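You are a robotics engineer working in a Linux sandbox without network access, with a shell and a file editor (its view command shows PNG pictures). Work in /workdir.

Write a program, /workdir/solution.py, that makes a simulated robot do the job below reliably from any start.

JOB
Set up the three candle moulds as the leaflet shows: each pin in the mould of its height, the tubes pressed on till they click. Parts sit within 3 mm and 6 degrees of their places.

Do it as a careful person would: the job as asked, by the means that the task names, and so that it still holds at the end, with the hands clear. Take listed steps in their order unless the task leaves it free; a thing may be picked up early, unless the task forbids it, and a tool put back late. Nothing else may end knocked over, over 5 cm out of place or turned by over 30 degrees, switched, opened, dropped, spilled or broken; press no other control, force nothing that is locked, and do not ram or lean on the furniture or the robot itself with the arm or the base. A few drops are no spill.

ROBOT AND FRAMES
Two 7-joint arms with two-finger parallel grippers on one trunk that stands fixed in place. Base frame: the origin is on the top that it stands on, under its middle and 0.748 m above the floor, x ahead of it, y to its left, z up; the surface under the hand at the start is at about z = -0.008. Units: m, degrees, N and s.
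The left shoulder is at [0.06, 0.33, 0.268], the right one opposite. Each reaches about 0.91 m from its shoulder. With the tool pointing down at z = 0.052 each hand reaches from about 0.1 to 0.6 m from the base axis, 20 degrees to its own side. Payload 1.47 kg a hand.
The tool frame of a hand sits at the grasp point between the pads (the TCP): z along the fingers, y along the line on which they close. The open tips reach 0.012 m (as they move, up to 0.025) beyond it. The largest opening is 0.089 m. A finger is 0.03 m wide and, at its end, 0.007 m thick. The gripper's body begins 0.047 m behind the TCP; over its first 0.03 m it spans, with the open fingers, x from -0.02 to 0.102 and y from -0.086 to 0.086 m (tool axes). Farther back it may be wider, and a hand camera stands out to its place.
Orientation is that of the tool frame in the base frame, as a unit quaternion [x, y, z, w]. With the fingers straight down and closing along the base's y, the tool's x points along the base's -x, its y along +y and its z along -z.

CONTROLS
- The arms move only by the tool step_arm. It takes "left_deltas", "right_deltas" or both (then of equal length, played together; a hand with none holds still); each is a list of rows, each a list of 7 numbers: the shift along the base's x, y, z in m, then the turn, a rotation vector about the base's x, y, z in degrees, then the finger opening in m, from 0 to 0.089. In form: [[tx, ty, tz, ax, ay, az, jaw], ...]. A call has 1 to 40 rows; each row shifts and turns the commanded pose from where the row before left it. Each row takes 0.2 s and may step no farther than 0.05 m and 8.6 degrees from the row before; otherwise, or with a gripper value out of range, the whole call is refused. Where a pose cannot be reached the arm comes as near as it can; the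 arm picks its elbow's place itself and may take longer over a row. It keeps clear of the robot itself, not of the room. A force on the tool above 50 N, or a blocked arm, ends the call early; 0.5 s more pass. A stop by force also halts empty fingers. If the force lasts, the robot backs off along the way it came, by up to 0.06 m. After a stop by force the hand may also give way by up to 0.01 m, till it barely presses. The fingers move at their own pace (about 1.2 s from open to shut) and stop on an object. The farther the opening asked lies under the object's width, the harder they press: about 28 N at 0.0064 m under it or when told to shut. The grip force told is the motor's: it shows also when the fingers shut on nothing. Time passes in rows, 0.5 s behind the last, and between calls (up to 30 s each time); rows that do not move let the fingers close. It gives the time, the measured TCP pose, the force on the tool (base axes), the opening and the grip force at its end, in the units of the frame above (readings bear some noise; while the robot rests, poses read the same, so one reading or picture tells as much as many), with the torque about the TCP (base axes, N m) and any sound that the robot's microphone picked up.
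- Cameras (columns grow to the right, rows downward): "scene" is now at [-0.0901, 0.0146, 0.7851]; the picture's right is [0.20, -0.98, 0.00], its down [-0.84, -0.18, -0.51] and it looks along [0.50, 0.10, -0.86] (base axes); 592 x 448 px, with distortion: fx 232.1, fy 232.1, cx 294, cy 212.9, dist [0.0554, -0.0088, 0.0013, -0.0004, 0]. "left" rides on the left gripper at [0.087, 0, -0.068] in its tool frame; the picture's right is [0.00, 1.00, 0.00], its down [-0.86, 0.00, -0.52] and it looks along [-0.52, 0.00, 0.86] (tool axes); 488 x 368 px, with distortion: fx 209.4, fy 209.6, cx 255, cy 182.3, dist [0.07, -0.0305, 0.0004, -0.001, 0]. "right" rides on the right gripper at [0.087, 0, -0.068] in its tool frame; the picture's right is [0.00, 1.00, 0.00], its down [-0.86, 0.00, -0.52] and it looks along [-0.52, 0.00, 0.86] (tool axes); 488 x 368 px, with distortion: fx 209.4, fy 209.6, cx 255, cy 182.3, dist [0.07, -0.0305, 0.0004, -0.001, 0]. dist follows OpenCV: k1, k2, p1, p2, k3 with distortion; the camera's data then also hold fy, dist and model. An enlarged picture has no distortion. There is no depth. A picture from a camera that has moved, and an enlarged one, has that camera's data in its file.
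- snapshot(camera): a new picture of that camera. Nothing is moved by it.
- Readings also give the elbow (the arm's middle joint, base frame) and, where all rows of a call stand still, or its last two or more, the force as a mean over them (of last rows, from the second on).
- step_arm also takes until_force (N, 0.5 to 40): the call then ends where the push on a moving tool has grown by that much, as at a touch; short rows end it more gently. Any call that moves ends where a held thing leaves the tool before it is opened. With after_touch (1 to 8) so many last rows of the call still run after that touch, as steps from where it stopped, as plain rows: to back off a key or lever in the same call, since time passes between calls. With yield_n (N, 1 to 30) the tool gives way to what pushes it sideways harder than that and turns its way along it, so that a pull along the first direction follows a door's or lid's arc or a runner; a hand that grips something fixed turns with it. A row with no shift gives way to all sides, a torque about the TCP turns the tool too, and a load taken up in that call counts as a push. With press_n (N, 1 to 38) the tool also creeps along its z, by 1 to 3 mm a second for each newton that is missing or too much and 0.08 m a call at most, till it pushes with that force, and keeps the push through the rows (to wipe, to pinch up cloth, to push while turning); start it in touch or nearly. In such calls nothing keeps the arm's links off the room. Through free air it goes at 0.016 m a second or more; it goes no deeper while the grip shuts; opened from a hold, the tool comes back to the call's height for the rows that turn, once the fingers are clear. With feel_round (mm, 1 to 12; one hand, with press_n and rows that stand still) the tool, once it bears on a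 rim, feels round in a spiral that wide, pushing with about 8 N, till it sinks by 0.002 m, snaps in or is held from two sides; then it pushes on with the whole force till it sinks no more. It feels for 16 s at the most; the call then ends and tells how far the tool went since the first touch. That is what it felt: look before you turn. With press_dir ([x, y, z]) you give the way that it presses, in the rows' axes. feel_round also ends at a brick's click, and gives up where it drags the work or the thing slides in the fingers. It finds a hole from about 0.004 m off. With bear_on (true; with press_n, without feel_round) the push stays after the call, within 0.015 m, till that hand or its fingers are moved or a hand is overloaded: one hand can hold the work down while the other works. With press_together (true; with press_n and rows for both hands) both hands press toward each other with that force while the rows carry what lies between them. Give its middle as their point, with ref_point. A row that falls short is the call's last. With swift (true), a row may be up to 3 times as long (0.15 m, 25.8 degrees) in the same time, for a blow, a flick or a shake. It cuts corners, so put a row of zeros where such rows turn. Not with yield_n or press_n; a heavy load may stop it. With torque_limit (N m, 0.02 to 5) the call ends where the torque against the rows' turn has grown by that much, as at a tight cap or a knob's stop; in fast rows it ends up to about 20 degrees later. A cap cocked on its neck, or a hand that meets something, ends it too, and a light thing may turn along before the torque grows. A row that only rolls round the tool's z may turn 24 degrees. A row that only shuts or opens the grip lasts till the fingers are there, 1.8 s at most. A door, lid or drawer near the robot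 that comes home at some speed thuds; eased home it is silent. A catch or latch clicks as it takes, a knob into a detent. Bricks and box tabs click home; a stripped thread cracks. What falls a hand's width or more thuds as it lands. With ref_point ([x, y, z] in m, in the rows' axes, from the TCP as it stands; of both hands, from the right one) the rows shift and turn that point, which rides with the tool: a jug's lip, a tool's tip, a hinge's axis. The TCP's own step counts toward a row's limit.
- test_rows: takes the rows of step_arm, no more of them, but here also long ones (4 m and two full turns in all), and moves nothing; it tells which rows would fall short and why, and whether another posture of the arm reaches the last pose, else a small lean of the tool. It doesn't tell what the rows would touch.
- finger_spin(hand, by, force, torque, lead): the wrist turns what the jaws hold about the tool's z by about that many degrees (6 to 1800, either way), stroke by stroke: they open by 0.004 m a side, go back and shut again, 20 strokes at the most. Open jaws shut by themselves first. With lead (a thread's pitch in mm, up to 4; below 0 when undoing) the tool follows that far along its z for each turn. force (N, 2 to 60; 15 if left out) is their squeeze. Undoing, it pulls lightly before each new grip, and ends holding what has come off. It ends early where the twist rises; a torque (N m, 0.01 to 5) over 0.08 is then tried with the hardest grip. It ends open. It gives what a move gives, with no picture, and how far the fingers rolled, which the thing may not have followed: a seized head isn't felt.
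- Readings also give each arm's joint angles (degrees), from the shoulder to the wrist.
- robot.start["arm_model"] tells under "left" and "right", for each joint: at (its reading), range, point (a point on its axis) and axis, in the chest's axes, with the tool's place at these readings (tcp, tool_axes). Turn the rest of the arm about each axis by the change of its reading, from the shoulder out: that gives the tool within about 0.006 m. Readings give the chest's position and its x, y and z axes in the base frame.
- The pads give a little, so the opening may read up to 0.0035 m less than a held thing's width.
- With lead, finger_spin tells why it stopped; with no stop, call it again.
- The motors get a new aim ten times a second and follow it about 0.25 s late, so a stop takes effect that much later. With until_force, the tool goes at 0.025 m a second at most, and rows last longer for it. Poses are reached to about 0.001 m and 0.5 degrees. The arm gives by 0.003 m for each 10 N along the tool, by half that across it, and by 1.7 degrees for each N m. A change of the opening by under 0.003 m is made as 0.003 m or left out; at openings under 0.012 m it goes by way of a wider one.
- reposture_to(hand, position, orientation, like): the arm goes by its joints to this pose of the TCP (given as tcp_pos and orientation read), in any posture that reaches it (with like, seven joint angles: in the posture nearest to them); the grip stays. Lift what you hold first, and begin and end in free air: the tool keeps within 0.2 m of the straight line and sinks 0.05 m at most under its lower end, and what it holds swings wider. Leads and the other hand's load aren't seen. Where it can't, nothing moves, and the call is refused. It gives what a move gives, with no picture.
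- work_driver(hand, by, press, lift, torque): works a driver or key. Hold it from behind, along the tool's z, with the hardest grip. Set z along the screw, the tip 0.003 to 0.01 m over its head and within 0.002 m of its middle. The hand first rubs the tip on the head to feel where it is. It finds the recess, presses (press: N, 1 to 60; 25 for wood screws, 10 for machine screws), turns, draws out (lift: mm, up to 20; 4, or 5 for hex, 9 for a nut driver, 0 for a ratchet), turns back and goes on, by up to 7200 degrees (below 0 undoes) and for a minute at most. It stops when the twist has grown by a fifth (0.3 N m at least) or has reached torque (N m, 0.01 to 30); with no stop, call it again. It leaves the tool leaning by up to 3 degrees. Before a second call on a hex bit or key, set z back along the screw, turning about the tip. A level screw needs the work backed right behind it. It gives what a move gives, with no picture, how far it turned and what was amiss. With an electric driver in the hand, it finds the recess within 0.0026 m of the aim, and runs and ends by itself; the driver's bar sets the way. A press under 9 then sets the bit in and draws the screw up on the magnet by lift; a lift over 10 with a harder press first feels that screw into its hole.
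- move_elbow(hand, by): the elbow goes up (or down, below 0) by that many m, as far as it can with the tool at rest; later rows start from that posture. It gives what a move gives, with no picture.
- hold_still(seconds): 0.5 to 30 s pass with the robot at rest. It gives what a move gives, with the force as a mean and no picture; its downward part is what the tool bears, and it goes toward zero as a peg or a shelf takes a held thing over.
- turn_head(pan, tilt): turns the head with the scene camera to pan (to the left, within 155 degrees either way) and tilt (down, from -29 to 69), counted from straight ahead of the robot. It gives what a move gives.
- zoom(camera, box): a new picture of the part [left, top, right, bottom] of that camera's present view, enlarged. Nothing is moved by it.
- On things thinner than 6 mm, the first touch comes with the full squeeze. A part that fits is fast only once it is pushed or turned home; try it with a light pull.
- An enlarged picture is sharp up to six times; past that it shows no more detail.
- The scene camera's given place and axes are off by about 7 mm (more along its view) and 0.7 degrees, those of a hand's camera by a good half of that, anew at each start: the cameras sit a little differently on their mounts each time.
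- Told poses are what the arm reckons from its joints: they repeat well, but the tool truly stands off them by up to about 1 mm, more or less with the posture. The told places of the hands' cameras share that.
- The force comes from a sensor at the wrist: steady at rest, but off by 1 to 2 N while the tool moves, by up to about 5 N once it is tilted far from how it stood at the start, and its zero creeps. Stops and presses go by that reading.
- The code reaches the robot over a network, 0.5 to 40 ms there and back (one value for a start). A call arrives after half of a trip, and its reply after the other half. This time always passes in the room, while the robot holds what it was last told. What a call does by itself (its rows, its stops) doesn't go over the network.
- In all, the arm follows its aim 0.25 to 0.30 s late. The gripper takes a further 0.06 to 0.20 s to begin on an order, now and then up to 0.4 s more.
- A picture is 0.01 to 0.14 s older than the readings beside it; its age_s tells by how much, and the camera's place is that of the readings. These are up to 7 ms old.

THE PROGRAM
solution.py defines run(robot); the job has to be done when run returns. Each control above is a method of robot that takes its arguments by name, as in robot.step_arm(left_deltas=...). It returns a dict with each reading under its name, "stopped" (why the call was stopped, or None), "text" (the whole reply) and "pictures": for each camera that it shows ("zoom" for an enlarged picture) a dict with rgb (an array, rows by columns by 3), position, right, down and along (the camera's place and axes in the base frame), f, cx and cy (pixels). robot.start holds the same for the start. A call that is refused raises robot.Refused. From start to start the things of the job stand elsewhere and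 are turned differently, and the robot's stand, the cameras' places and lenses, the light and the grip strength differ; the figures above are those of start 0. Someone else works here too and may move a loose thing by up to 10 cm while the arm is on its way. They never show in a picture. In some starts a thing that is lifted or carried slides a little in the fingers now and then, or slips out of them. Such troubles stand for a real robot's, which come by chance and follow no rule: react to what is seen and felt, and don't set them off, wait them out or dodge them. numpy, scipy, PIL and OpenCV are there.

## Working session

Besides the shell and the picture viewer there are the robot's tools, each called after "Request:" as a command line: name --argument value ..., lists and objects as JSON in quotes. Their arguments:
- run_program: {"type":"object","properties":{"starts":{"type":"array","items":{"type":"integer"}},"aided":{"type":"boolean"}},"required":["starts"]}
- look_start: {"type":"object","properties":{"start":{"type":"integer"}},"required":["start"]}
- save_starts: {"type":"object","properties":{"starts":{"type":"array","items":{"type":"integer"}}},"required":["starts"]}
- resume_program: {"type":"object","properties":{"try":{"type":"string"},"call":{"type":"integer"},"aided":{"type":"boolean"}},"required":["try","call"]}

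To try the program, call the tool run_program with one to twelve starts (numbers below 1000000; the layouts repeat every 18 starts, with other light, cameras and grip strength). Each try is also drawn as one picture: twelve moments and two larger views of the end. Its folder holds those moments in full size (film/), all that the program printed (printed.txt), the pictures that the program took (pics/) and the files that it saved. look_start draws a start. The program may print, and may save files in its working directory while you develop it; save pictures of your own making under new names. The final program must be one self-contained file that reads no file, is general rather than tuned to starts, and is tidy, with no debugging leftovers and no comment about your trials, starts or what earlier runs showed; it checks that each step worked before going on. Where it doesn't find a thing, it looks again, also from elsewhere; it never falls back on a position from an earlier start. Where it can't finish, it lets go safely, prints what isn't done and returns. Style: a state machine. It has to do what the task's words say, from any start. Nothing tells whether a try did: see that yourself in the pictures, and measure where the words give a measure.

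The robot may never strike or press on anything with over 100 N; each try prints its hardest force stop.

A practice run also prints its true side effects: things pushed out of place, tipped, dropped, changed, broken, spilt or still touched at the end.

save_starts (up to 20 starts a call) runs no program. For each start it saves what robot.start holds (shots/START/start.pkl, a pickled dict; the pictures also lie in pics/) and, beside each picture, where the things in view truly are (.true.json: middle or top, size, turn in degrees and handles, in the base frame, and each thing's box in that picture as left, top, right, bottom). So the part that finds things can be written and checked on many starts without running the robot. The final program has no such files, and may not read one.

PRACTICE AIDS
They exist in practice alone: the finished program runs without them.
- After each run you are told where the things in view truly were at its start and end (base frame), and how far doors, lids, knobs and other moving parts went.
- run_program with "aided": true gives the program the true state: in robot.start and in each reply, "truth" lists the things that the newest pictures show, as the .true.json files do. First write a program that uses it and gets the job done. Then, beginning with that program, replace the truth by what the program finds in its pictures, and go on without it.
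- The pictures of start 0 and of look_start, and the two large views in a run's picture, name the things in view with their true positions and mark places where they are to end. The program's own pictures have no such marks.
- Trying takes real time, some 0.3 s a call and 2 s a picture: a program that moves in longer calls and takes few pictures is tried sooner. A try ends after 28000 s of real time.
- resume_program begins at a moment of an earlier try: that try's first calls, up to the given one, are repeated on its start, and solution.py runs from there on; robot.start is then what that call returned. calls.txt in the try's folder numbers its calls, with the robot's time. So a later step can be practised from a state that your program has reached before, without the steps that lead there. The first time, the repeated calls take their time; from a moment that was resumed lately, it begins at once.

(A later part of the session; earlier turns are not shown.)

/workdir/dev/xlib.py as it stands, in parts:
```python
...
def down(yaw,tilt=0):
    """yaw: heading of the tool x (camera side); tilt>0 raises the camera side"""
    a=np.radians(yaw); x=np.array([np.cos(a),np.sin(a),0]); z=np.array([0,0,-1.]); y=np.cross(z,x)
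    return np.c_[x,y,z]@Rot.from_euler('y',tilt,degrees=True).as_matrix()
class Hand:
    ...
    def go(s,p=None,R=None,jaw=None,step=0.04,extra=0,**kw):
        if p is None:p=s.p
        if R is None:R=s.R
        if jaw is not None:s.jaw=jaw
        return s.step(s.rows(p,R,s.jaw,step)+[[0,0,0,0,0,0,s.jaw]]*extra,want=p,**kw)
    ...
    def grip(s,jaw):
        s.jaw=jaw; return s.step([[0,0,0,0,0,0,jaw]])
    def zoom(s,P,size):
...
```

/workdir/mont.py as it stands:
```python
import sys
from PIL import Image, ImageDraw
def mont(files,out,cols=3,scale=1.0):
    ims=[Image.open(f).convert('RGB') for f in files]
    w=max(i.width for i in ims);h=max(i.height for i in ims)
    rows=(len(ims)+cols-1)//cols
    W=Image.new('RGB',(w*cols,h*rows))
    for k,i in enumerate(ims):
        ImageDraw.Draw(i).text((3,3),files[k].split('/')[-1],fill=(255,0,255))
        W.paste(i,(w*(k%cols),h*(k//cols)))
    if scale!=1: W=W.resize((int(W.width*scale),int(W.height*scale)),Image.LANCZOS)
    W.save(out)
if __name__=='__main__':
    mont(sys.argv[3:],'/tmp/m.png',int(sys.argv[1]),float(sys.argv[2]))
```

```bash
cd /workdir; cut -c1-400 runs/003_start0/printed.txt | head -12; ls runs/003_start0/pics/*.png; python3 mont.py 3 1 runs/003_start0/pics/*zoom*.png
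```

```text
[{'name': 'mould plate', 'centre': [0.34, 0.156, -0.001], 'size': [0.273, 0.088, 0.016], 'yaw': 171.0, 'tilt': 0, 'foot_top_z': [-0.008, 0.007]}, {'name': 'small mould plug', 'centre': [0.39, 0.412, 0.006], 'size': [0.039, 0.039, 0.02], 'yaw': -95.0, 'tilt': 0, 'foot_top_z': [-0.005, 0.016]}, {'name': 'small centring cap', 'centre': [0.331, -0.256, 0.003], 'size': [0.041, 0.041, 0.014], 'yaw': -86
3.0 left want [0.38 0.35 0.2 ] at [0.3799 0.3499 0.1992] [0.708, -0.706, -0.001, 0.0] F [0.0, 0.0, 0.0] M [0.01, 0.0, 0.02] w 0.0888 0.1 [14.0, -28.9, -16.2, 147.9, -9.0, 60.5, -85.5] None {"left joints allow a turn about the tool's z of": [140.0, -330.0]}
4.0 left want [0.383 0.337 0.126] at [0.3829 0.3376 0.1261] [0.708, -0.706, -0.002, 0.0] F [0.1, 0.0, -0.1] M [-0.01, 0.03, 0.0] w 0.0888 0.1 [15.3, -20.3, -17.0, 154.6, -8.4, 45.4, -84.6] None {"left joints allow a turn about the tool's z of": [130.0, -310.0]}
5.2 left want [0.383 0.337 0.046] at [0.3831 0.3373 0.0464] [0.708, -0.706, -0.002, 0.0] F [0.0, -0.1, 0.1] M [0.01, 0.02, 0.01] w 0.0888 0.2 [17.1, -5.6, -19.1, 158.7, -4.4, 26.9, -87.9] None {"left joints allow a turn about the tool's z of": [90.0, -270.0]}
[{'name': 'mould plate', 'centre': [0.34, 0.156, -0.001], 'size': [0.273, 0.088, 0.016], 'yaw': 171.0, 'tilt': 0, 'foot_top_z': [-0.008, 0.007]}, {'name': 'small mould plug', 'centre': [0.39, 0.412, 0.006], 'size': [0.039, 0.039, 0.02], 'yaw': -95.0, 'tilt': 0, 'foot_top_z': [-0.005, 0.016]}, {'name': 'short wick pin', 'centre': [0.283, 0.354, 0.028], 'size': [0.004, 0.004, 0.064], 'yaw': -95.0, '
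7.1 left want [0.383 0.287 0.046] at [0.3837 0.2864 0.046 ] [-0.651, 0.655, -0.273, -0.27] F [0.2, 0.6, 0.3] M [-0.04, 0.03, -0.03] w 0.0888 0.1 [15.6, 9.5, -31.8, 148.0, 59.5, 59.3, -155.2] None {"left joints allow a turn about the tool's z of": [20.0, -330.0]}
8.3 left want [0.28 0.28 0.06] at [0.2795 0.2797 0.0597] [0.655, -0.651, 0.275, 0.269] F [0.3, 0.9, 0.0] M [-0.08, 0.03, -0.04] w 0.0888 0.0 [10.2, -14.3, -34.3, 169.1, 44.7, 51.5, -149.2] None {"left joints allow a turn about the tool's z of": [100.0, -330.0]}
[{'name': 'mould plate', 'centre': [0.34, 0.156, -0.001], 'size': [0.273, 0.088, 0.016], 'yaw': 171.0, 'tilt': 0, 'foot_top_z': [-0.008, 0.007]}, {'name': 'small mould plug', 'centre': [0.39, 0.412, 0.006], 'size': [0.039, 0.039, 0.02], 'yaw': -95.0, 'tilt': 0, 'foot_top_z': [-0.005, 0.016]}, {'name': 'small centring cap', 'centre': [0.331, -0.256, 0.003], 'size': [0.041, 0.041, 0.014], 'yaw': -86
10.2 left want [0.28 0.28 0.2 ] at [0.2798 0.2805 0.2006] [0.708, -0.706, -0.004, 0.001] F [0.2, 0.1, -0.1] M [-0.01, 0.03, 0.0] w 0.0888 0.1 [1.3, -52.4, 10.0, 161.3, 8.2, 71.3, -85.1] None {"left joints allow a turn about the tool's z of": [170.0, -200.0]}
12.0 left want [0.383 0.424 0.076] at [0.3835 0.4249 0.0756] [0.708, -0.706, -0.004, 0.004] F [0.4, 0.0, 0.0] M [0.0, 0.07, 0.01] w 0.0888 0.0 [-10.7, -8.4, -5.8, 154.7, -1.8, 34.2, -104.8] None {"left joints allow a turn about the tool's z of": [70.0, -290.0]}
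13.4 left want [0.28  0.437 0.15 ] at [0.2797 0.4358 0.1498] [0.708, -0.706, -0.003, 0.0] F [0.5, 0.5, 0.3] M [-0.07, 0.08, 0.0] w 0.0888 0.1 [-18.4, -43.1, -7.4, 165.8, -6.3, 57.4, -110.3] None {"left joints allow a turn about the tool's z of": [120.0, -350.0]}
16.4 left want [0.34  0.156 0.155] at [0.3403 0.1566 0.156 ] [0.708, -0.707, -0.004, 0.003] F [0.0, 0.1, -0.1] M [-0.01, 0.0, 0.01] w 0.0888 0.0 [5.0, -23.9, 26.2, 150.4, 13.2, 52.5, -68.9] None {"left joints allow a turn about the tool's z of": [120.0, -280.0]}
runs/003_start0/pics/000_left.png
runs/003_start0/pics/000_right.png
runs/003_start0/pics/000_scene.png
runs/003_start0/pics/003_left.png
runs/003_start0/pics/006_left.png
runs/003_start0/pics/007_zoom.png
runs/003_start0/pics/009_zoom.png
runs/003_start0/pics/011_left.png
runs/003_start0/pics/012_zoom.png
runs/003_start0/pics/016_zoom.png
runs/003_start0/pics/018_zoom.png
runs/003_start0/pics/022_zoom.png
runs/003_start0/pics/024_zoom.png
runs/003_start0/pics/029_right.png
runs/003_start0/pics/030_zoom.png
runs/003_start0/pics/032_zoom.png
runs/003_start0/pics/033_zoom.png
```

View /tmp/m.png

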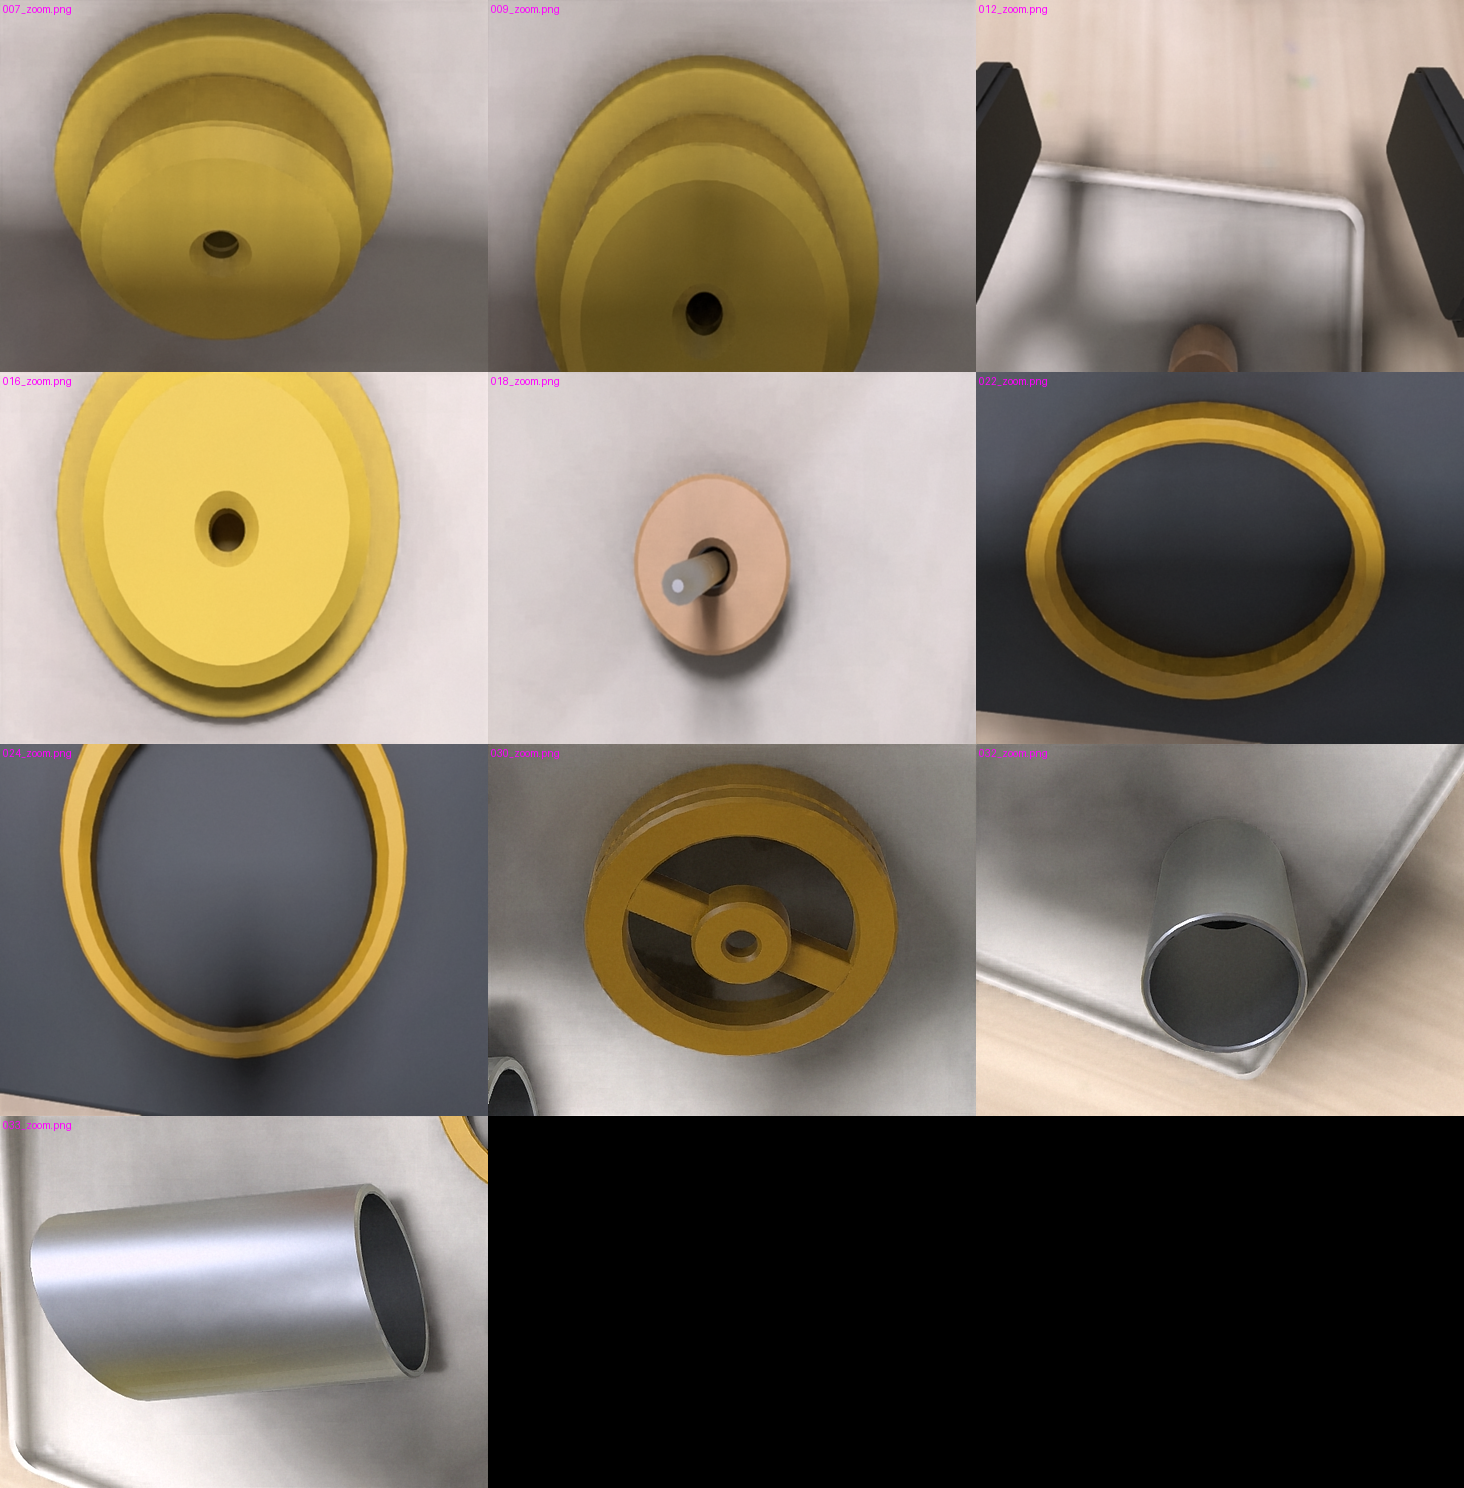

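View /workdir/runs/003_start0/film.png

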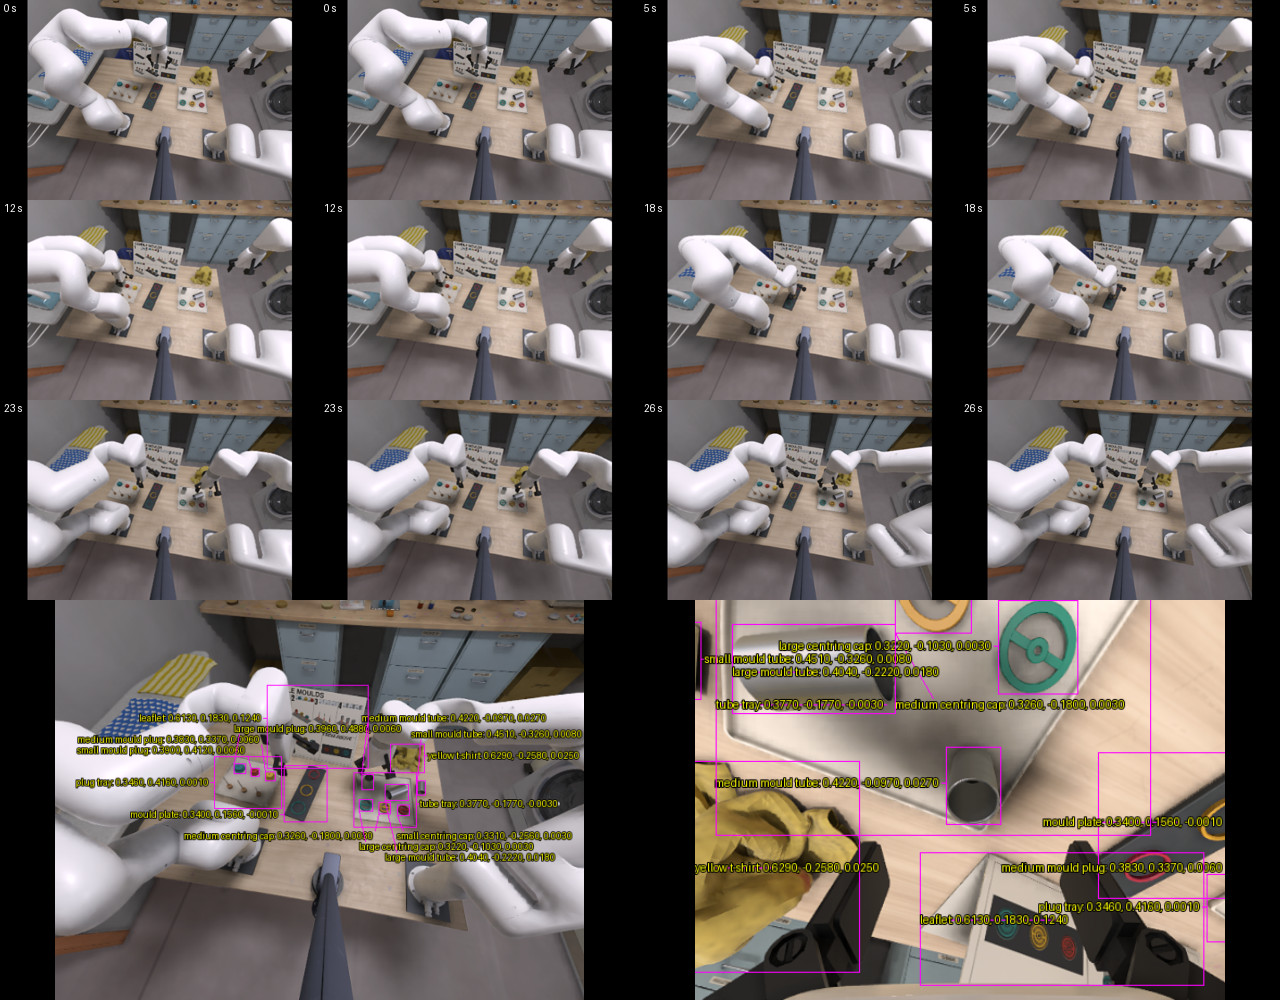

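Request:
save_starts --starts '[18,19,20,21,22,23,24,25,26,27,28,29,30,31,32,33,34,35,1805,900014]'

```text
shots/18: start.pkl, pics/000_scene.true.json, pics/000_right.true.json, pics/000_left.true.json
shots/19: start.pkl, pics/000_scene.true.json, pics/000_right.true.json, pics/000_left.true.json
shots/20: start.pkl, pics/000_scene.true.json, pics/000_right.true.json, pics/000_left.true.json
shots/21: start.pkl, pics/000_scene.true.json, pics/000_right.true.json, pics/000_left.true.json
shots/22: start.pkl, pics/000_scene.true.json, pics/000_right.true.json, pics/000_left.true.json
shots/23: start.pkl, pics/000_scene.true.json, pics/000_right.true.json, pics/000_left.true.json
shots/24: start.pkl, pics/000_scene.true.json, pics/000_right.true.json, pics/000_left.true.json
shots/25: start.pkl, pics/000_scene.true.json, pics/000_right.true.json, pics/000_left.true.json
shots/26: start.pkl, pics/000_scene.true.json, pics/000_right.true.json, pics/000_left.true.json
shots/27: start.pkl, pics/000_scene.true.json, pics/000_right.true.json, pics/000_left.true.json
shots/28: start.pkl, pics/000_scene.true.json, pics/000_right.true.json, pics/000_left.true.json
shots/29: start.pkl, pics/000_scene.true.json, pics/000_right.true.json, pics/000_left.true.json
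shots/30: start.pkl, pics/000_scene.true.json, pics/000_right.true.json, pics/000_left.true.json
shots/31: start.pkl, pics/000_scene.true.json, pics/000_right.true.json, pics/000_left.true.json
shots/32: start.pkl, pics/000_scene.true.json, pics/000_right.true.json, pics/000_left.true.json
shots/33: start.pkl, pics/000_scene.true.json, pics/000_right.true.json, pics/000_left.true.json
shots/34: start.pkl, pics/000_scene.true.json, pics/000_right.true.json, pics/000_left.true.json
shots/35: start.pkl, pics/000_scene.true.json, pics/000_right.true.json, pics/000_left.true.json
shots/1805: start.pkl, pics/000_scene.true.json, pics/000_right.true.json, pics/000_left.true.json
shots/900014: start.pkl, pics/000_scene.true.json, pics/000_right.true.json, pics/000_left.true.json
```

```bash
cd /workdir; cat > dev/cmp.py <<'E'
import json,pickle,sys
def th(s):
    seen={}
    for c in ['scene','left','right']:
        for t in json.load(open(f'shots/{s}/pics/000_{c}.true.json'))['things']:
            seen[t['name']]=t
    return seen
if __name__=='__main__':
  for s in list(range(18,36))+[1805,900014]:
    a=th(s);b=th(s%18)
    d=pickle.load(open(f'shots/{s}/start.pkl','rb'))
    print(s,d['left_tcp_pos'],[(c,p['f'],p['rgb'].shape[:2]) for c,p in d['pictures'].items()],d['pictures']['scene']['position'])
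    for n in a:
        if n in b and any(a[n].get(k)!=b[n].get(k) for k in ('centre','size','tilt')) and ('tube' in n or 'plate' in n): print('   ',n,[(a[n].get(k),b[n].get(k)) for k in ('centre','size','tilt','yaw') if a[n].get(k)!=b[n].get(k)])
E
python3 dev/cmp.py | head -70
```

```text
18 [0.3872, 0.0595, 0.3397] [('scene', 312.6, (448, 592)), ('right', 209.4, (368, 488)), ('left', 209.4, (368, 488))] [-0.0914  0.0145  0.7839]
19 [0.4623, -0.0254, 0.3043] [('scene', 275.8, (448, 592)), ('right', 209.4, (368, 488)), ('left', 209.4, (368, 488))] [-0.0963  0.0077  0.7786]
20 [0.5098, 0.0094, 0.3188] [('scene', 225.0, (448, 592)), ('right', 209.4, (368, 488)), ('left', 209.4, (368, 488))] [-0.0908  0.0107  0.7837]
21 [0.4624, -0.0147, 0.2791] [('scene', 267.7, (448, 592)), ('right', 209.4, (368, 488)), ('left', 209.4, (368, 488))] [-0.0889  0.0184  0.7873]
22 [0.3786, 0.0993, 0.2928] [('scene', 297.6, (448, 592)), ('right', 209.4, (368, 488)), ('left', 209.4, (368, 488))] [-0.0933  0.0124  0.7818]
    small mould tube [([0.34, -0.222, 0.012], [0.341, -0.222, 0.012])]
23 [0.4992, 0.0132, 0.3356] [('scene', 247.8, (448, 592)), ('right', 209.4, (368, 488)), ('left', 209.4, (368, 488))] [-0.0911  0.0097  0.7834]
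24 [0.3894, 0.0406, 0.2996] [('scene', 237.2, (448, 592)), ('right', 209.4, (368, 488)), ('left', 209.4, (368, 488))] [-0.094   0.0167  0.7819]
25 [0.4554, -0.0827, 0.2385] [('scene', 308.0, (448, 592)), ('right', 209.4, (368, 488)), ('left', 209.4, (368, 488))] [-0.0935  0.002   0.7807]
26 [0.3897, -0.0384, 0.2986] [('scene', 234.5, (448, 592)), ('right', 209.4, (368, 488)), ('left', 209.4, (368, 488))] [-0.0983  0.0068  0.777 ]
27 [0.3898, -0.035, 0.3278] [('scene', 309.8, (448, 592)), ('right', 209.4, (368, 488)), ('left', 209.4, (368, 488))] [-0.0944  0.0062  0.7801]
28 [0.3793, 0.0983, 0.2949] [('scene', 237.6, (448, 592)), ('right', 209.4, (368, 488)), ('left', 209.4, (368, 488))] [-0.0985  0.0124  0.7775]
29 [0.4377, 0.1503, 0.294] [('scene', 256.3, (448, 592)), ('right', 209.4, (368, 488)), ('left', 209.4, (368, 488))] [-0.0928  0.0109  0.782 ]
30 [0.4626, -0.0084, 0.2783] [('scene', 253.9, (448, 592)), ('right', 209.4, (368, 488)), ('left', 209.4, (368, 488))] [-0.0959  0.0076  0.779 ]
31 [0.5737, 0.047, 0.2673] [('scene', 279.6, (448, 592)), ('right', 209.4, (368, 488)), ('left', 209.4, (368, 488))] [-0.0942  0.0048  0.7802]
32 [0.4626, -0.0147, 0.2957] [('scene', 248.6, (448, 592)), ('right', 209.4, (368, 488)), ('left', 209.4, (368, 488))] [-0.0974  0.0142  0.7787]
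33 [0.4629, 0.0052, 0.3219] [('scene', 288.3, (448, 592)), ('right', 209.4, (368, 488)), ('left', 209.4, (368, 488))] [-0.0916  0.0074  0.7826]
34 [0.4623, 0.0206, 0.2357] [('scene', 235.9, (448, 592)), ('right', 209.4, (368, 488)), ('left', 209.4, (368, 488))] [-0.0894  0.0078  0.7849]
    large mould tube [([0.391, -0.271, 0.037], [0.39, -0.271, 0.037])]
35 [0.51, -0.0087, 0.2394] [('scene', 231.6, (448, 592)), ('right', 209.4, (368, 488)), ('left', 209.4, (368, 488))] [-0.0971  0.0122  0.7785]
1805 [0.4599, 0.0496, 0.2389] [('scene', 306.2, (448, 592)), ('right', 209.4, (368, 488)), ('left', 209.4, (368, 488))] [-0.0918  0.0068  0.7825]
900014 [0.4627, -0.0206, 0.3127] [('scene', 305.6, (448, 592)), ('right', 209.4, (368, 488)), ('left', 209.4, (368, 488))] [-0.0941  0.008   0.7805]
```

```bash
cd /workdir; grep -o "{'name': '[a-z]* wick pin[^}]*}" runs/003_start0/printed.txt | sort -u; cat > dev/e2.py <<'E'
def run(robot):
    L=Hand(robot,'left');R=Hand(robot,'right')
    L.go([0.36,0.3,0.25],down(-90))
    R.go([0.33,-0.25,0.3],down(90))
    R.go([0.33,-0.15,0.2],down(90,90))
    H=np.array([0.33,0.08,0.287])
    L.go(H,down(0))
    for j in (0.089,0.06,0.04,0.02,0.0):
        L.grip(j); R.zoom(H+[0,0,0.04],0.16)
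    robot.snapshot(camera='right')
    L.go(H,down(-90))
    for j in (0.0,0.02,0.04,0.06,0.089):
        L.grip(j); R.zoom(H+[0,0,0.03],0.14)
    robot.snapshot(camera='right')
    P=np.array([0.383,0.337,0.016])
    L.go(P+[0,0,0.15],jaw=0.06)
    L.go(P+[0,0,0.04]); L.go(P+[0,0,0.012]); L.grip(0.0); robot.snapshot(camera='left')
    L.go(P+[0,0,0.2])
    H=np.array([0.33,-0.06,0.315])
    L.go(H,down(0)); R.zoom(H-[0,0,0.025],0.04)
    L.go(H,down(-90,30)); R.zoom(L.p+L.R[:,2]*0.025,0.05)
    L.go(H,down(-90)); R.zoom(H-[0,0,0.025],0.04)
    L.go(P+[0,0,0.2]);L.go(P+[0,0,0.04]); L.go(P+[0,0,0.0125]);L.grip(0.06)
    L.go(P+[0,0,0.2])
    P=np.array([0.283, 0.354,0.06])
    L.go(P+[0,0,0.1],jaw=0.03);L.go(P+[0,0,0.03]);L.go(P+[0,0,0.0]);L.grip(0.0);robot.snapshot(camera='left');L.zoom(P-[0,0,0.025],0.07)
    L.go(P+[0,0,0.2]);L.zoom(L.p-[0,0,0.025],0.07)
    H=np.array([0.33,-0.06,0.34])
    L.go(H); R.zoom(H-[0,0,0.04],0.07); R.zoom(H-[0,0,0.05],0.03)
    L.go(H,down(0)); R.zoom(H-[0,0,0.04],0.07)
    L.go([0.33,0.2,0.3],down(-90))
    R.go([0.33,-0.25,0.3],down(90))
    L.go([0.33,0.15,0.2],down(-90,90))
    P=np.array([0.322, -0.103, 0.009])
    R.go(P+[0,0,0.15],jaw=0.075)
    R.go(P+[0,0,0.04]); R.go(P+[0,0,0.011]); R.grip(0.0); robot.snapshot(camera='right')
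    R.go(P+[0,0,0.2])
    H=np.array([0.33,0.04,0.31])
    R.go(H); L.zoom(H-[0,0,0.02],0.05)
    R.go(H,down(90,30)); L.zoom(R.p+R.R[:,2]*0.02,0.06)
    R.go(H-[0,0,0.01],down(90,60)); L.zoom(R.p+R.R[:,2]*0.02,0.06)
    R.go(H-[0,0,0.023],down(90,90)); L.zoom(R.p+R.R[:,2]*0.02,0.07)
E
cat dev/xlib.py dev/e2.py > solution.py
```

```text
{'name': 'medium wick pin', 'centre': [0.294, 0.489, 0.035], 'size': [0.004, 0.004, 0.079], 'yaw': -95.0, 'tilt': 0, 'foot_top_z': [-0.005, 0.074]}
{'name': 'short wick pin', 'centre': [0.283, 0.354, 0.028], 'size': [0.004, 0.004, 0.064], 'yaw': -95.0, 'tilt': 2, 'foot_top_z': [-0.005, 0.06]}
```

Request:
run_program --starts '[0]' --aided true

```text
start 0: the program ran to its end; ended at 91 s after 74 calls; force stops 0; side effects: cm pin0 is still touched; cm cap2 is still touched; picture: runs/005_start0/film.png
truly, at the start (base frame, m): mould plate middle [0.34, 0.156, -0.001], turned 171.0 degrees; small mould plug middle [0.39, 0.412, 0.006], turned -95.0 degrees; small centring cap middle [0.331, -0.256, 0.003], turned -86.0 degrees; medium mould plug middle [0.383, 0.337, 0.006], turned -95.0 degrees; medium centring cap middle [0.326, -0.18, 0.003], turned -86.0 degrees; large mould plug middle [0.396, 0.488, 0.006], turned -95.0 degrees; large centring cap middle [0.322, -0.103, 0.003], turned -86.0 degrees; small mould tube middle [0.451, -0.326, 0.008], turned -123.0 degrees; medium mould tube middle [0.422, -0.097, 0.027], turned -86.0 degrees; large mould tube middle [0.404, -0.222, 0.018], turned -45.0 degrees; leaflet middle [0.613, 0.183, 0.124], turned -92.0 degrees; yellow t-shirt middle [0.629, -0.258, 0.025], its own corners (two of the hem, then the upper outer ends) [[0.534, -0.295, -0.005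], [0.626, -0.294, -0.007], [0.701, -0.327, -0.005], [0.59, -0.165, -0.007]], the middle of its top edge [0.721, -0.213, 0.002], 23% lying open; tube tray middle [0.377, -0.177, -0.003], turned -86.0 degrees; plug tray middle [0.346, 0.416, 0.001], turned -95.0 degrees
truly, at the end (base frame, m): mould plate middle [0.34, 0.156, -0.001], turned 171.0 degrees; small mould plug middle [0.39, 0.413, 0.006], turned -95.0 degrees; short wick pin middle [0.33, 0.118, 0.201], turned 168.0 degrees; small centring cap middle [0.331, -0.256, 0.003], turned -86.0 degrees; medium mould plug middle [0.383, 0.337, 0.006], turned -100.0 degrees; medium wick pin middle [0.294, 0.489, 0.035], turned -95.0 degrees; medium centring cap middle [0.326, -0.18, 0.003], turned -86.0 degrees; large mould plug middle [0.396, 0.488, 0.006], turned -95.0 degrees; long wick pin middle [0.286, 0.42, 0.042], turned -95.0 degrees; large centring cap middle [0.332, 0.057, 0.287], turned 0.0 degrees; medium mould tube middle [0.422, -0.097, 0.027], turned -86.0 degrees; large mould tube middle [0.396, -0.227, 0.018], turned -146.0 degrees; leaflet middle [0.613, 0.183, 0.124], turned -92.0 degrees; plug tray middle [0.347, 0.416, 0.001], turned -95.0 degrees; tube tray middle [0.377, -0.177, -0.003], turned -86.0 degrees
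00.0, -330.0]}
78.4 right want [ 0.322 -0.103  0.159] at [ 0.322  -0.1027  0.1586] [0.708, 0.706, -0.002, 0.005] F [0.1, -0.3, 0.1] M [0.04, 0.0, 0.01] w 0.0748 0.1 [62.0, -19.5, -20.3, 147.5, -9.3, 51.5, -41.1] None {"right joints allow a turn about the tool's z of": [230.0, -170.0]}
79.6 right want [ 0.322 -0.103  0.049] at [ 0.322  -0.1035  0.0494] [0.709, 0.705, -0.002, 0.004] F [-0.5, -0.2, -0.1] M [0.02, -0.08, 0.0] w 0.0748 0.0 [62.9, -2.2, -22.2, 154.1, -2.9, 28.1, -46.4] None {"right joints allow a turn about the tool's z of": [220.0, -130.0]}
80.4 right want [ 0.322 -0.103  0.02 ] at [ 0.3221 -0.1033  0.0197] [0.709, 0.705, -0.001, 0.004] F [-0.2, -0.2, -0.6] M [0.02, -0.03, 0.0] w 0.0748 0.1 [62.9, 4.3, -21.2, 154.4, 2.8, 21.7, -50.5] None {"right joints allow a turn about the tool's z of": [270.0, -120.0]}
82.4 right want None at [ 0.3221 -0.103   0.0196] [0.709, 0.705, -0.001, 0.004] F [-0.2, -0.3, 0.0] M [0.05, -0.03, 0.01] w 0.052 27.2 [62.9, 4.3, -21.1, 154.4, 2.8, 21.6, -50.5] None {'left_mean force': [0.2, 0.82, 0.24], 'right_mean force': [-0.24, -0.32, 0.0], "right joints allow a turn about the tool's z of": [270.0, -120.0]}
84.0 right want [ 0.322 -0.103  0.209] at [ 0.3218 -0.1031  0.2096] [0.709, 0.705, 0.0, 0.005] F [-0.2, -0.3, -0.3] M [0.04, -0.03, 0.01] w 0.052 27.6 [63.0, -24.4, -19.9, 142.4, -9.9, 61.1, -40.2] None {"right joints allow a turn about the tool's z of": [230.0, -180.0]}
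85.8 right want [0.33 0.04 0.31] at [0.3297 0.0401 0.31  ] [0.709, 0.705, 0.0, 0.005] F [-0.1, -0.3, -0.1] M [0.04, -0.02, 0.01] w 0.052 27.8 [67.9, -4.3, -13.1, 108.0, -1.5, 76.2, -34.6] None {"right joints allow a turn about the tool's z of": [210.0, -140.0]}
87.2 right want [0.33 0.04 0.31] at [0.3304 0.0401 0.3095] [0.682, 0.683, 0.182, -0.185] F [-0.6, -0.1, -0.3] M [0.03, -0.09, -0.04] w 0.052 27.7 [71.1, -21.8, -22.4, 132.8, 16.2, 45.8, -50.7] None {"right joints allow a turn about the tool's z of": [240.0, -180.0]}
88.7 right want [0.33 0.04 0.3 ] at [0.3291 0.0406 0.3   ] [0.61, 0.614, 0.354, -0.354] F [-0.8, 0.3, -0.8] M [0.07, -0.07, -0.08] w 0.052 27.5 [93.8, -37.8, -44.6, 150.2, 49.8, 17.2, -88.7] None {"right joints allow a turn about the tool's z of": [280.0, -170.0]}
91.0 right want [0.33  0.04  0.287] at [0.3313 0.039  0.2877] [0.504, 0.499, 0.499, -0.498] F [-1.2, 0.8, -0.6] M [0.08, -0.01, -0.18] w 0.052 27.1 [122.2, -92.7, -74.2, 157.9, 51.7, -14.1, -128.6] None {"right joints allow a turn about the tool's z of": [340.0, -170.0]}
```

```bash
cd /workdir; cut -c1-240 runs/005_start0/printed.txt | grep -v "w 0.0888" | sed 's/{.*//' | awk 'NR>8' | cut -c1-215 | head -40; ls runs/005_start0/pics/*.png | xargs -n1 basename | tr '\n' ' '; python3 mont.py 4 1 $(ls runs/005_start0/pics/*.png | tail -n +4 | head -12)
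```

```text
25.4 left want None at [0.3301 0.0806 0.2873] [-0.707, 0.707, 0.001, -0.001] F [0.3, 0.2, 0.0] M [-0.03, 0.04, 0.01] w 0.06 0.1 [24.9, -22.3, 15.1, 128.3, 6.0, 73.4, -52.8] None 
29.7 left want [0.383 0.337 0.166] at [0.383  0.3369 0.1655] [-0.707, 0.707, 0.001, -0.001] F [0.1, 0.0, 0.0] M [0.01, 0.01, 0.01] w 0.06 0.0 [10.7, -24.8, -11.7, 151.2, -6.1, 53.4, -86.2] None 
30.9 left want [0.383 0.337 0.056] at [0.3833 0.3365 0.057 ] [-0.707, 0.707, 0.001, -0.001] F [0.2, 0.0, 0.0] M [0.01, 0.04, 0.0] w 0.06 0.0 [12.1, -7.7, -13.9, 158.3, -3.8, 29.4, -88.4] None 
31.7 left want [0.383 0.337 0.028] at [0.3832 0.3369 0.0277] [-0.707, 0.707, 0.001, -0.001] F [0.2, 0.1, 0.2] M [0.0, 0.04, 0.01] w 0.06 0.0 [12.8, -1.2, -14.2, 158.9, -0.8, 22.5, -90.6] None 
33.9 left want None at [0.3831 0.3369 0.028 ] [-0.707, 0.707, 0.0, 0.0] F [1.6, 0.6, 2.3] M [0.02, 0.01, 0.02] w 0.0304 27.9 [12.8, -1.4, -14.2, 159.0, -1.0, 22.4, -90.5] None 
36.4 left want [0.383 0.337 0.216] at [0.3831 0.3371 0.2155] [-0.707, 0.707, 0.001, -0.001] F [0.3, 0.0, -0.4] M [0.01, 0.03, 0.0] w 0.0304 27.7 [11.2, -28.7, -11.2, 145.4, -6.0, 63.1, -85.9] None 
39.3 left want [ 0.33  -0.06   0.315] at [ 0.3302 -0.0604  0.3149] [1.0, -0.002, 0.002, 0.002] F [-0.4, 0.0, -0.4] M [-0.01, -0.06, 0.01] w 0.03 28.0 [14.0, -1.6, 40.7, 104.0, 1.0, 76.9, 54.3] None 
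42.4 left want [ 0.33  -0.06   0.315] at [ 0.3305 -0.0596  0.3152] [0.685, -0.681, 0.185, 0.18] F [0.3, 0.4, -0.4] M [-0.05, 0.05, -0.03] w 0.03 28.0 [30.4, -18.2, 15.8, 128.9, 32.7, 50.3, -60.4] None 
43.8 left want [ 0.33  -0.06   0.315] at [ 0.3298 -0.0607  0.315 ] [-0.707, 0.707, 0.001, -0.001] F [0.3, 0.0, 0.0] M [0.0, 0.03, 0.02] w 0.03 28.1 [28.6, -1.0, 26.5, 103.7, 0.5, 77.3, -35.0] None 
47.5 left want [0.383 0.337 0.216] at [0.3827 0.3372 0.2163] [-0.706, 0.708, 0.002, -0.001] F [0.3, 0.0, -0.3] M [0.0, 0.05, 0.01] w 0.03 27.3 [8.1, -28.6, -8.4, 145.4, -4.6, 63.1, -87.3] None 
49.2 left want [0.383 0.337 0.056] at [0.3827 0.3373 0.0558] [-0.706, 0.708, 0.002, -0.001] F [0.1, 0.1, -0.3] M [-0.01, 0.02, -0.01] w 0.03 27.8 [9.3, -7.5, -11.1, 158.5, -3.1, 29.0, -89.2] None 
50.0 left want [0.383  0.337  0.0285] at [0.3832 0.3371 0.0284] [-0.706, 0.708, 0.001, -0.001] F [0.0, 0.0, -0.3] M [0.0, 0.01, 0.02] w 0.03 27.8 [9.9, -1.4, -11.3, 158.9, -0.8, 22.6, -90.8] None 
51.4 left want None at [0.3831 0.3371 0.0284] [-0.706, 0.708, 0.002, -0.001] F [0.0, 0.2, 0.1] M [-0.02, 0.02, 0.02] w 0.0604 0.1 [9.9, -1.4, -11.3, 158.9, -0.9, 22.6, -90.7] None 
53.8 left want [0.383 0.337 0.216] at [0.3828 0.3378 0.2155] [-0.706, 0.708, 0.002, -0.001] F [0.2, 0.0, -0.1] M [0.02, 0.05, 0.01] w 0.0604 0.0 [8.8, -28.6, -9.1, 145.5, -5.0, 63.1, -87.1] None 
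55.0 left want [0.283 0.354 0.16 ] at [0.284  0.3534 0.1597] [-0.706, 0.708, 0.0, 0.0] F [0.2, 0.2, 0.2] M [-0.01, 0.04, 0.01] w 0.0304 0.0 [3.3, -50.5, -9.5, 167.4, -8.2, 62.9, -89.1] None 
56.0 left want [0.283 0.354 0.09 ] at [0.2815 0.3543 0.0902] [-0.706, 0.708, 0.002, -0.002] F [0.0, 0.0, -0.1] M [0.0, 0.01, 0.01] w 0.0304 0.0 [2.6, -40.3, -11.7, 175.0, -10.7, 45.5, -88.9] None 
56.8 left want [0.283 0.354 0.06 ] at [0.2839 0.3544 0.0601] [-0.706, 0.708, 0.002, -0.002] F [0.5, 0.0, 0.3] M [0.0, 0.06, 0.01] w 0.0304 0.0 [2.6, -31.7, -12.7, 176.6, -11.7, 35.3, -88.7] None 
58.1 left want None at [0.2835 0.3544 0.0596] [-0.706, 0.708, 0.002, -0.002] F [-0.3, 0.0, 0.3] M [-0.01, 0.06, 0.02] w 0.004 25.5 [2.6, -31.6, -12.7, 176.7, -11.7, 35.2, -88.8] None 
60.0 left want [0.283 0.354 0.26 ] at [0.283  0.3533 0.2607] [-0.706, 0.708, 0.002, -0.001] F [0.4, -0.1, -0.1] M [0.03, 0.05, 0.0] w 0.004 25.4 [4.4, -53.2, -7.3, 152.0, -6.0, 81.3, -89.2] None 
63.6 left want [ 0.33 -0.06  0.34] at [ 0.3304 -0.0596  0.3398] [-0.706, 0.708, 0.002, -0.002] F [0.3, 0.1, -0.1] M [0.0, 0.05, 0.01] w 0.004 25.3 [17.5, -0.9, 37.2, 99.4, 0.8, 81.6, -35.5] None 
67.5 left want [ 0.33 -0.06  0.34] at [ 0.3302 -0.0601  0.3395] [1.0, -0.003, -0.003, -0.002] F [0.3, 0.0, 0.0] M [0.01, 0.05, 0.02] w 0.004 25.5 [17.4, -0.7, 37.5, 99.2, 0.6, 81.7, 54.5] None 
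70.6 left want [0.33 0.2  0.3 ] at [0.3301 0.2008 0.2995] [0.708, -0.706, 0.002, 0.003] F [0.2, -0.1, 0.0] M [0.02, 0.03, 0.01] w 0.004 25.1 [21.9, -35.8, 2.6, 136.9, 1.9, 78.7, -66.1] None 
76.7 left want [0.33 0.15 0.2 ] at [0.3306 0.1497 0.1999] [0.501, -0.499, 0.501, 0.499] F [0.3, 0.9, 0.0] M [0.02, 0.02, -0.06] w 0.004 25.3 [73.4, -26.8, -89.4, 159.9, 64.7, 71.7, -151.5] None 
78.4 right want [ 0.322 -0.103  0.159] at [ 0.322  -0.1027  0.1586] [0.708, 0.706, -0.002, 0.005] F [0.1, -0.3, 0.1] M [0.04, 0.0, 0.01] w 0.0748 0.1 [62.0, -19.5, -20.3, 147.5, -9.3, 51.5, -41.1] None 
79.6 right want [ 0.322 -0.103  0.049] at [ 0.322  -0.1035  0.0494] [0.709, 0.705, -0.002, 0.004] F [-0.5, -0.2, -0.1] M [0.02, -0.08, 0.0] w 0.0748 0.0 [62.9, -2.2, -22.2, 154.1, -2.9, 28.1, -46.4] None 
80.4 right want [ 0.322 -0.103  0.02 ] at [ 0.3221 -0.1033  0.0197] [0.709, 0.705, -0.001, 0.004] F [-0.2, -0.2, -0.6] M [0.02, -0.03, 0.0] w 0.0748 0.1 [62.9, 4.3, -21.2, 154.4, 2.8, 21.7, -50.5] None 
82.4 right want None at [ 0.3221 -0.103   0.0196] [0.709, 0.705, -0.001, 0.004] F [-0.2, -0.3, 0.0] M [0.05, -0.03, 0.01] w 0.052 27.2 [62.9, 4.3, -21.1, 154.4, 2.8, 21.6, -50.5] None 
84.0 right want [ 0.322 -0.103  0.209] at [ 0.3218 -0.1031  0.2096] [0.709, 0.705, 0.0, 0.005] F [-0.2, -0.3, -0.3] M [0.04, -0.03, 0.01] w 0.052 27.6 [63.0, -24.4, -19.9, 142.4, -9.9, 61.1, -40.2] None 
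85.8 right want [0.33 0.04 0.31] at [0.3297 0.0401 0.31  ] [0.709, 0.705, 0.0, 0.005] F [-0.1, -0.3, -0.1] M [0.04, -0.02, 0.01] w 0.052 27.8 [67.9, -4.3, -13.1, 108.0, -1.5, 76.2, -34.6] None 
87.2 right want [0.33 0.04 0.31] at [0.3304 0.0401 0.3095] [0.682, 0.683, 0.182, -0.185] F [-0.6, -0.1, -0.3] M [0.03, -0.09, -0.04] w 0.052 27.7 [71.1, -21.8, -22.4, 132.8, 16.2, 45.8, -50.7] None 
88.7 right want [0.33 0.04 0.3 ] at [0.3291 0.0406 0.3   ] [0.61, 0.614, 0.354, -0.354] F [-0.8, 0.3, -0.8] M [0.07, -0.07, -0.08] w 0.052 27.5 [93.8, -37.8, -44.6, 150.2, 49.8, 17.2, -88.7] None 
91.0 right want [0.33  0.04  0.287] at [0.3313 0.039  0.2877] [0.504, 0.499, 0.499, -0.498] F [-1.2, 0.8, -0.6] M [0.08, -0.01, -0.18] w 0.052 27.1 [122.2, -92.7, -74.2, 157.9, 51.7, -14.1, -128.6] None 
000_left.png 000_right.png 000_scene.png 008_zoom.png 010_zoom.png 012_zoom.png 014_zoom.png 017_zoom.png 018_right.png 021_zoom.png 024_zoom.png 026_zoom.png 028_zoom.png 030_zoom.png 031_right.png 037_left.png 041_zoom.png 044_zoom.png 046_zoom.png 058_left.png 059_zoom.png 062_zoom.png 064_zoom.png 065_zoom.png 068_zoom.png 078_right.png 082_zoom.png 084_zoom.png 086_zoom.png 089_zoom.png 
```

View /tmp/m.png

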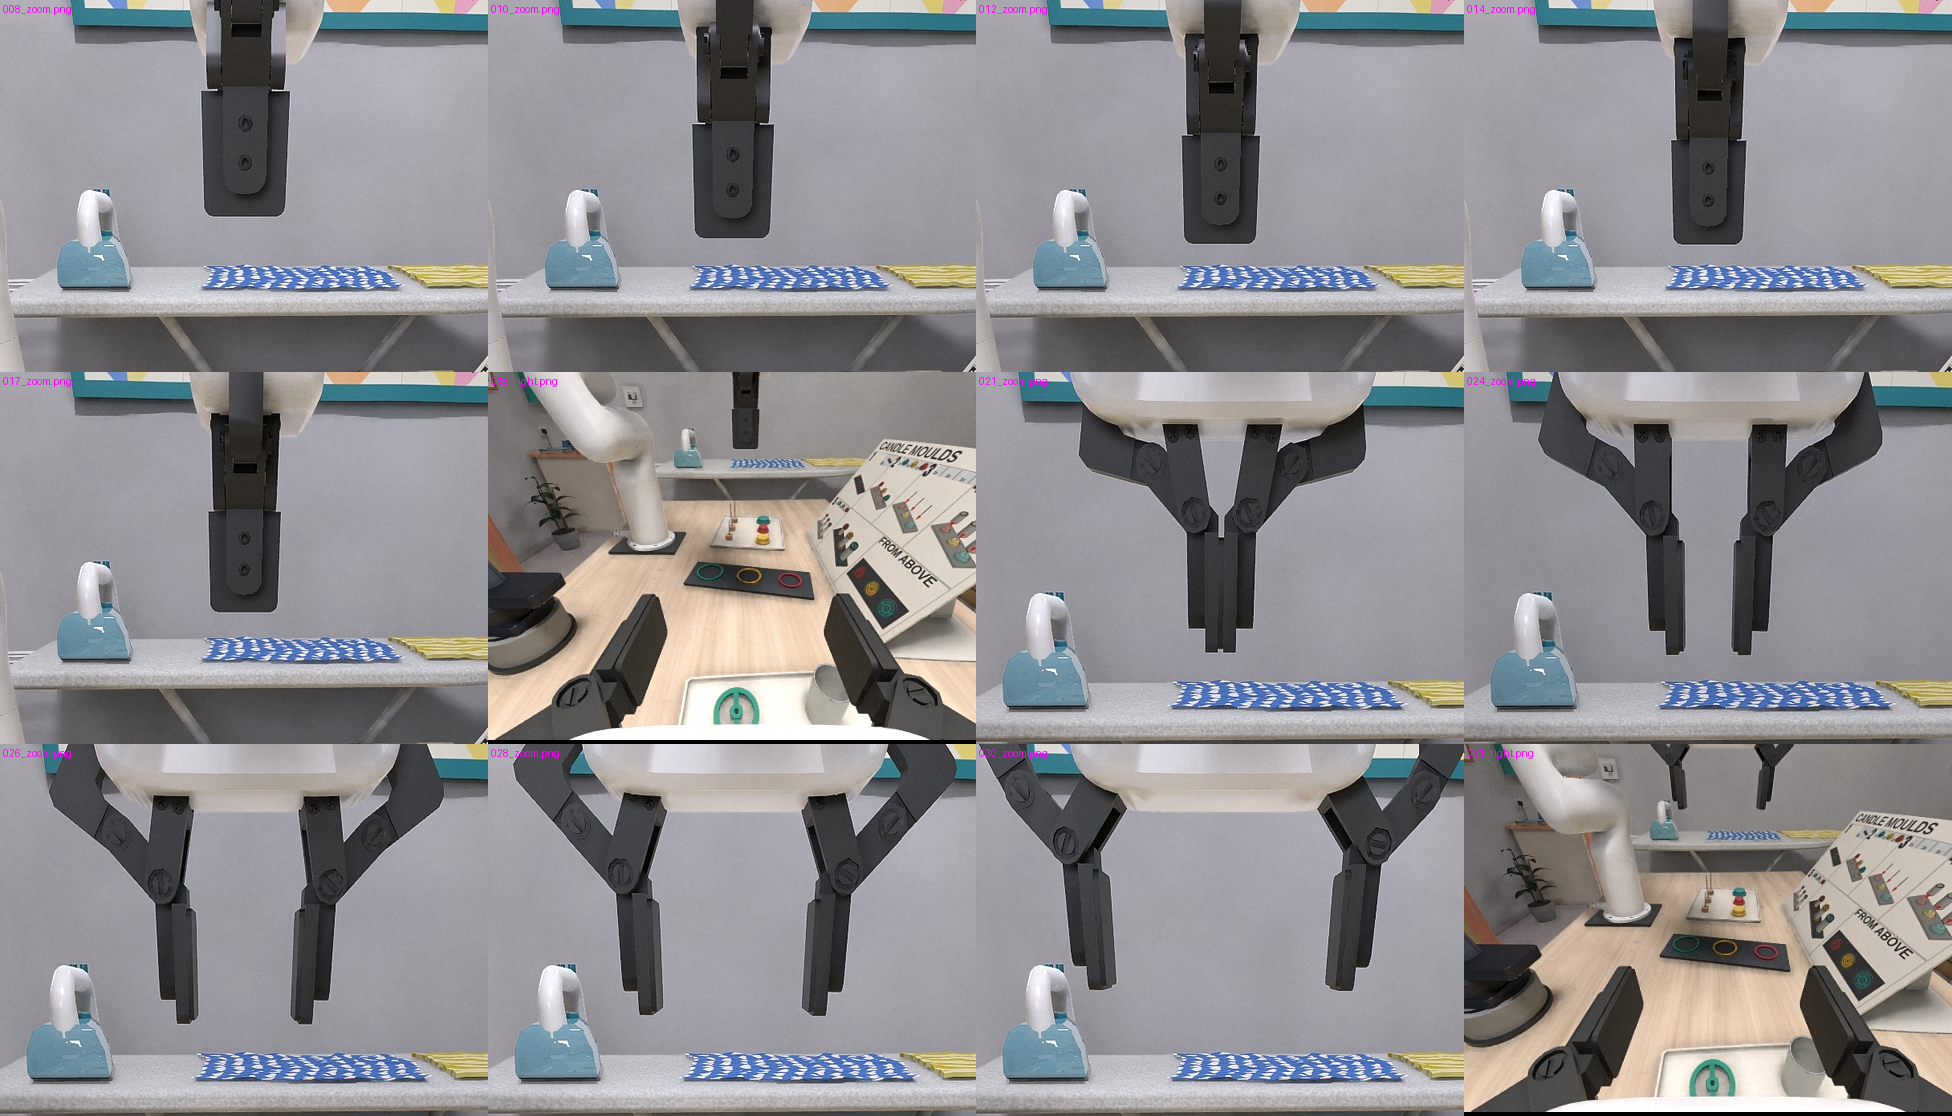

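```bash
cd /workdir; python3 mont.py 4 1 $(ls runs/005_start0/pics/*.png | tail -n +16); python3 -c "
import mont,glob
mont.mont(sorted(glob.glob('runs/005_start0/film/*.png'))[:12],'/tmp/f.png',4,0.7)"
```

```text
(no output)
```

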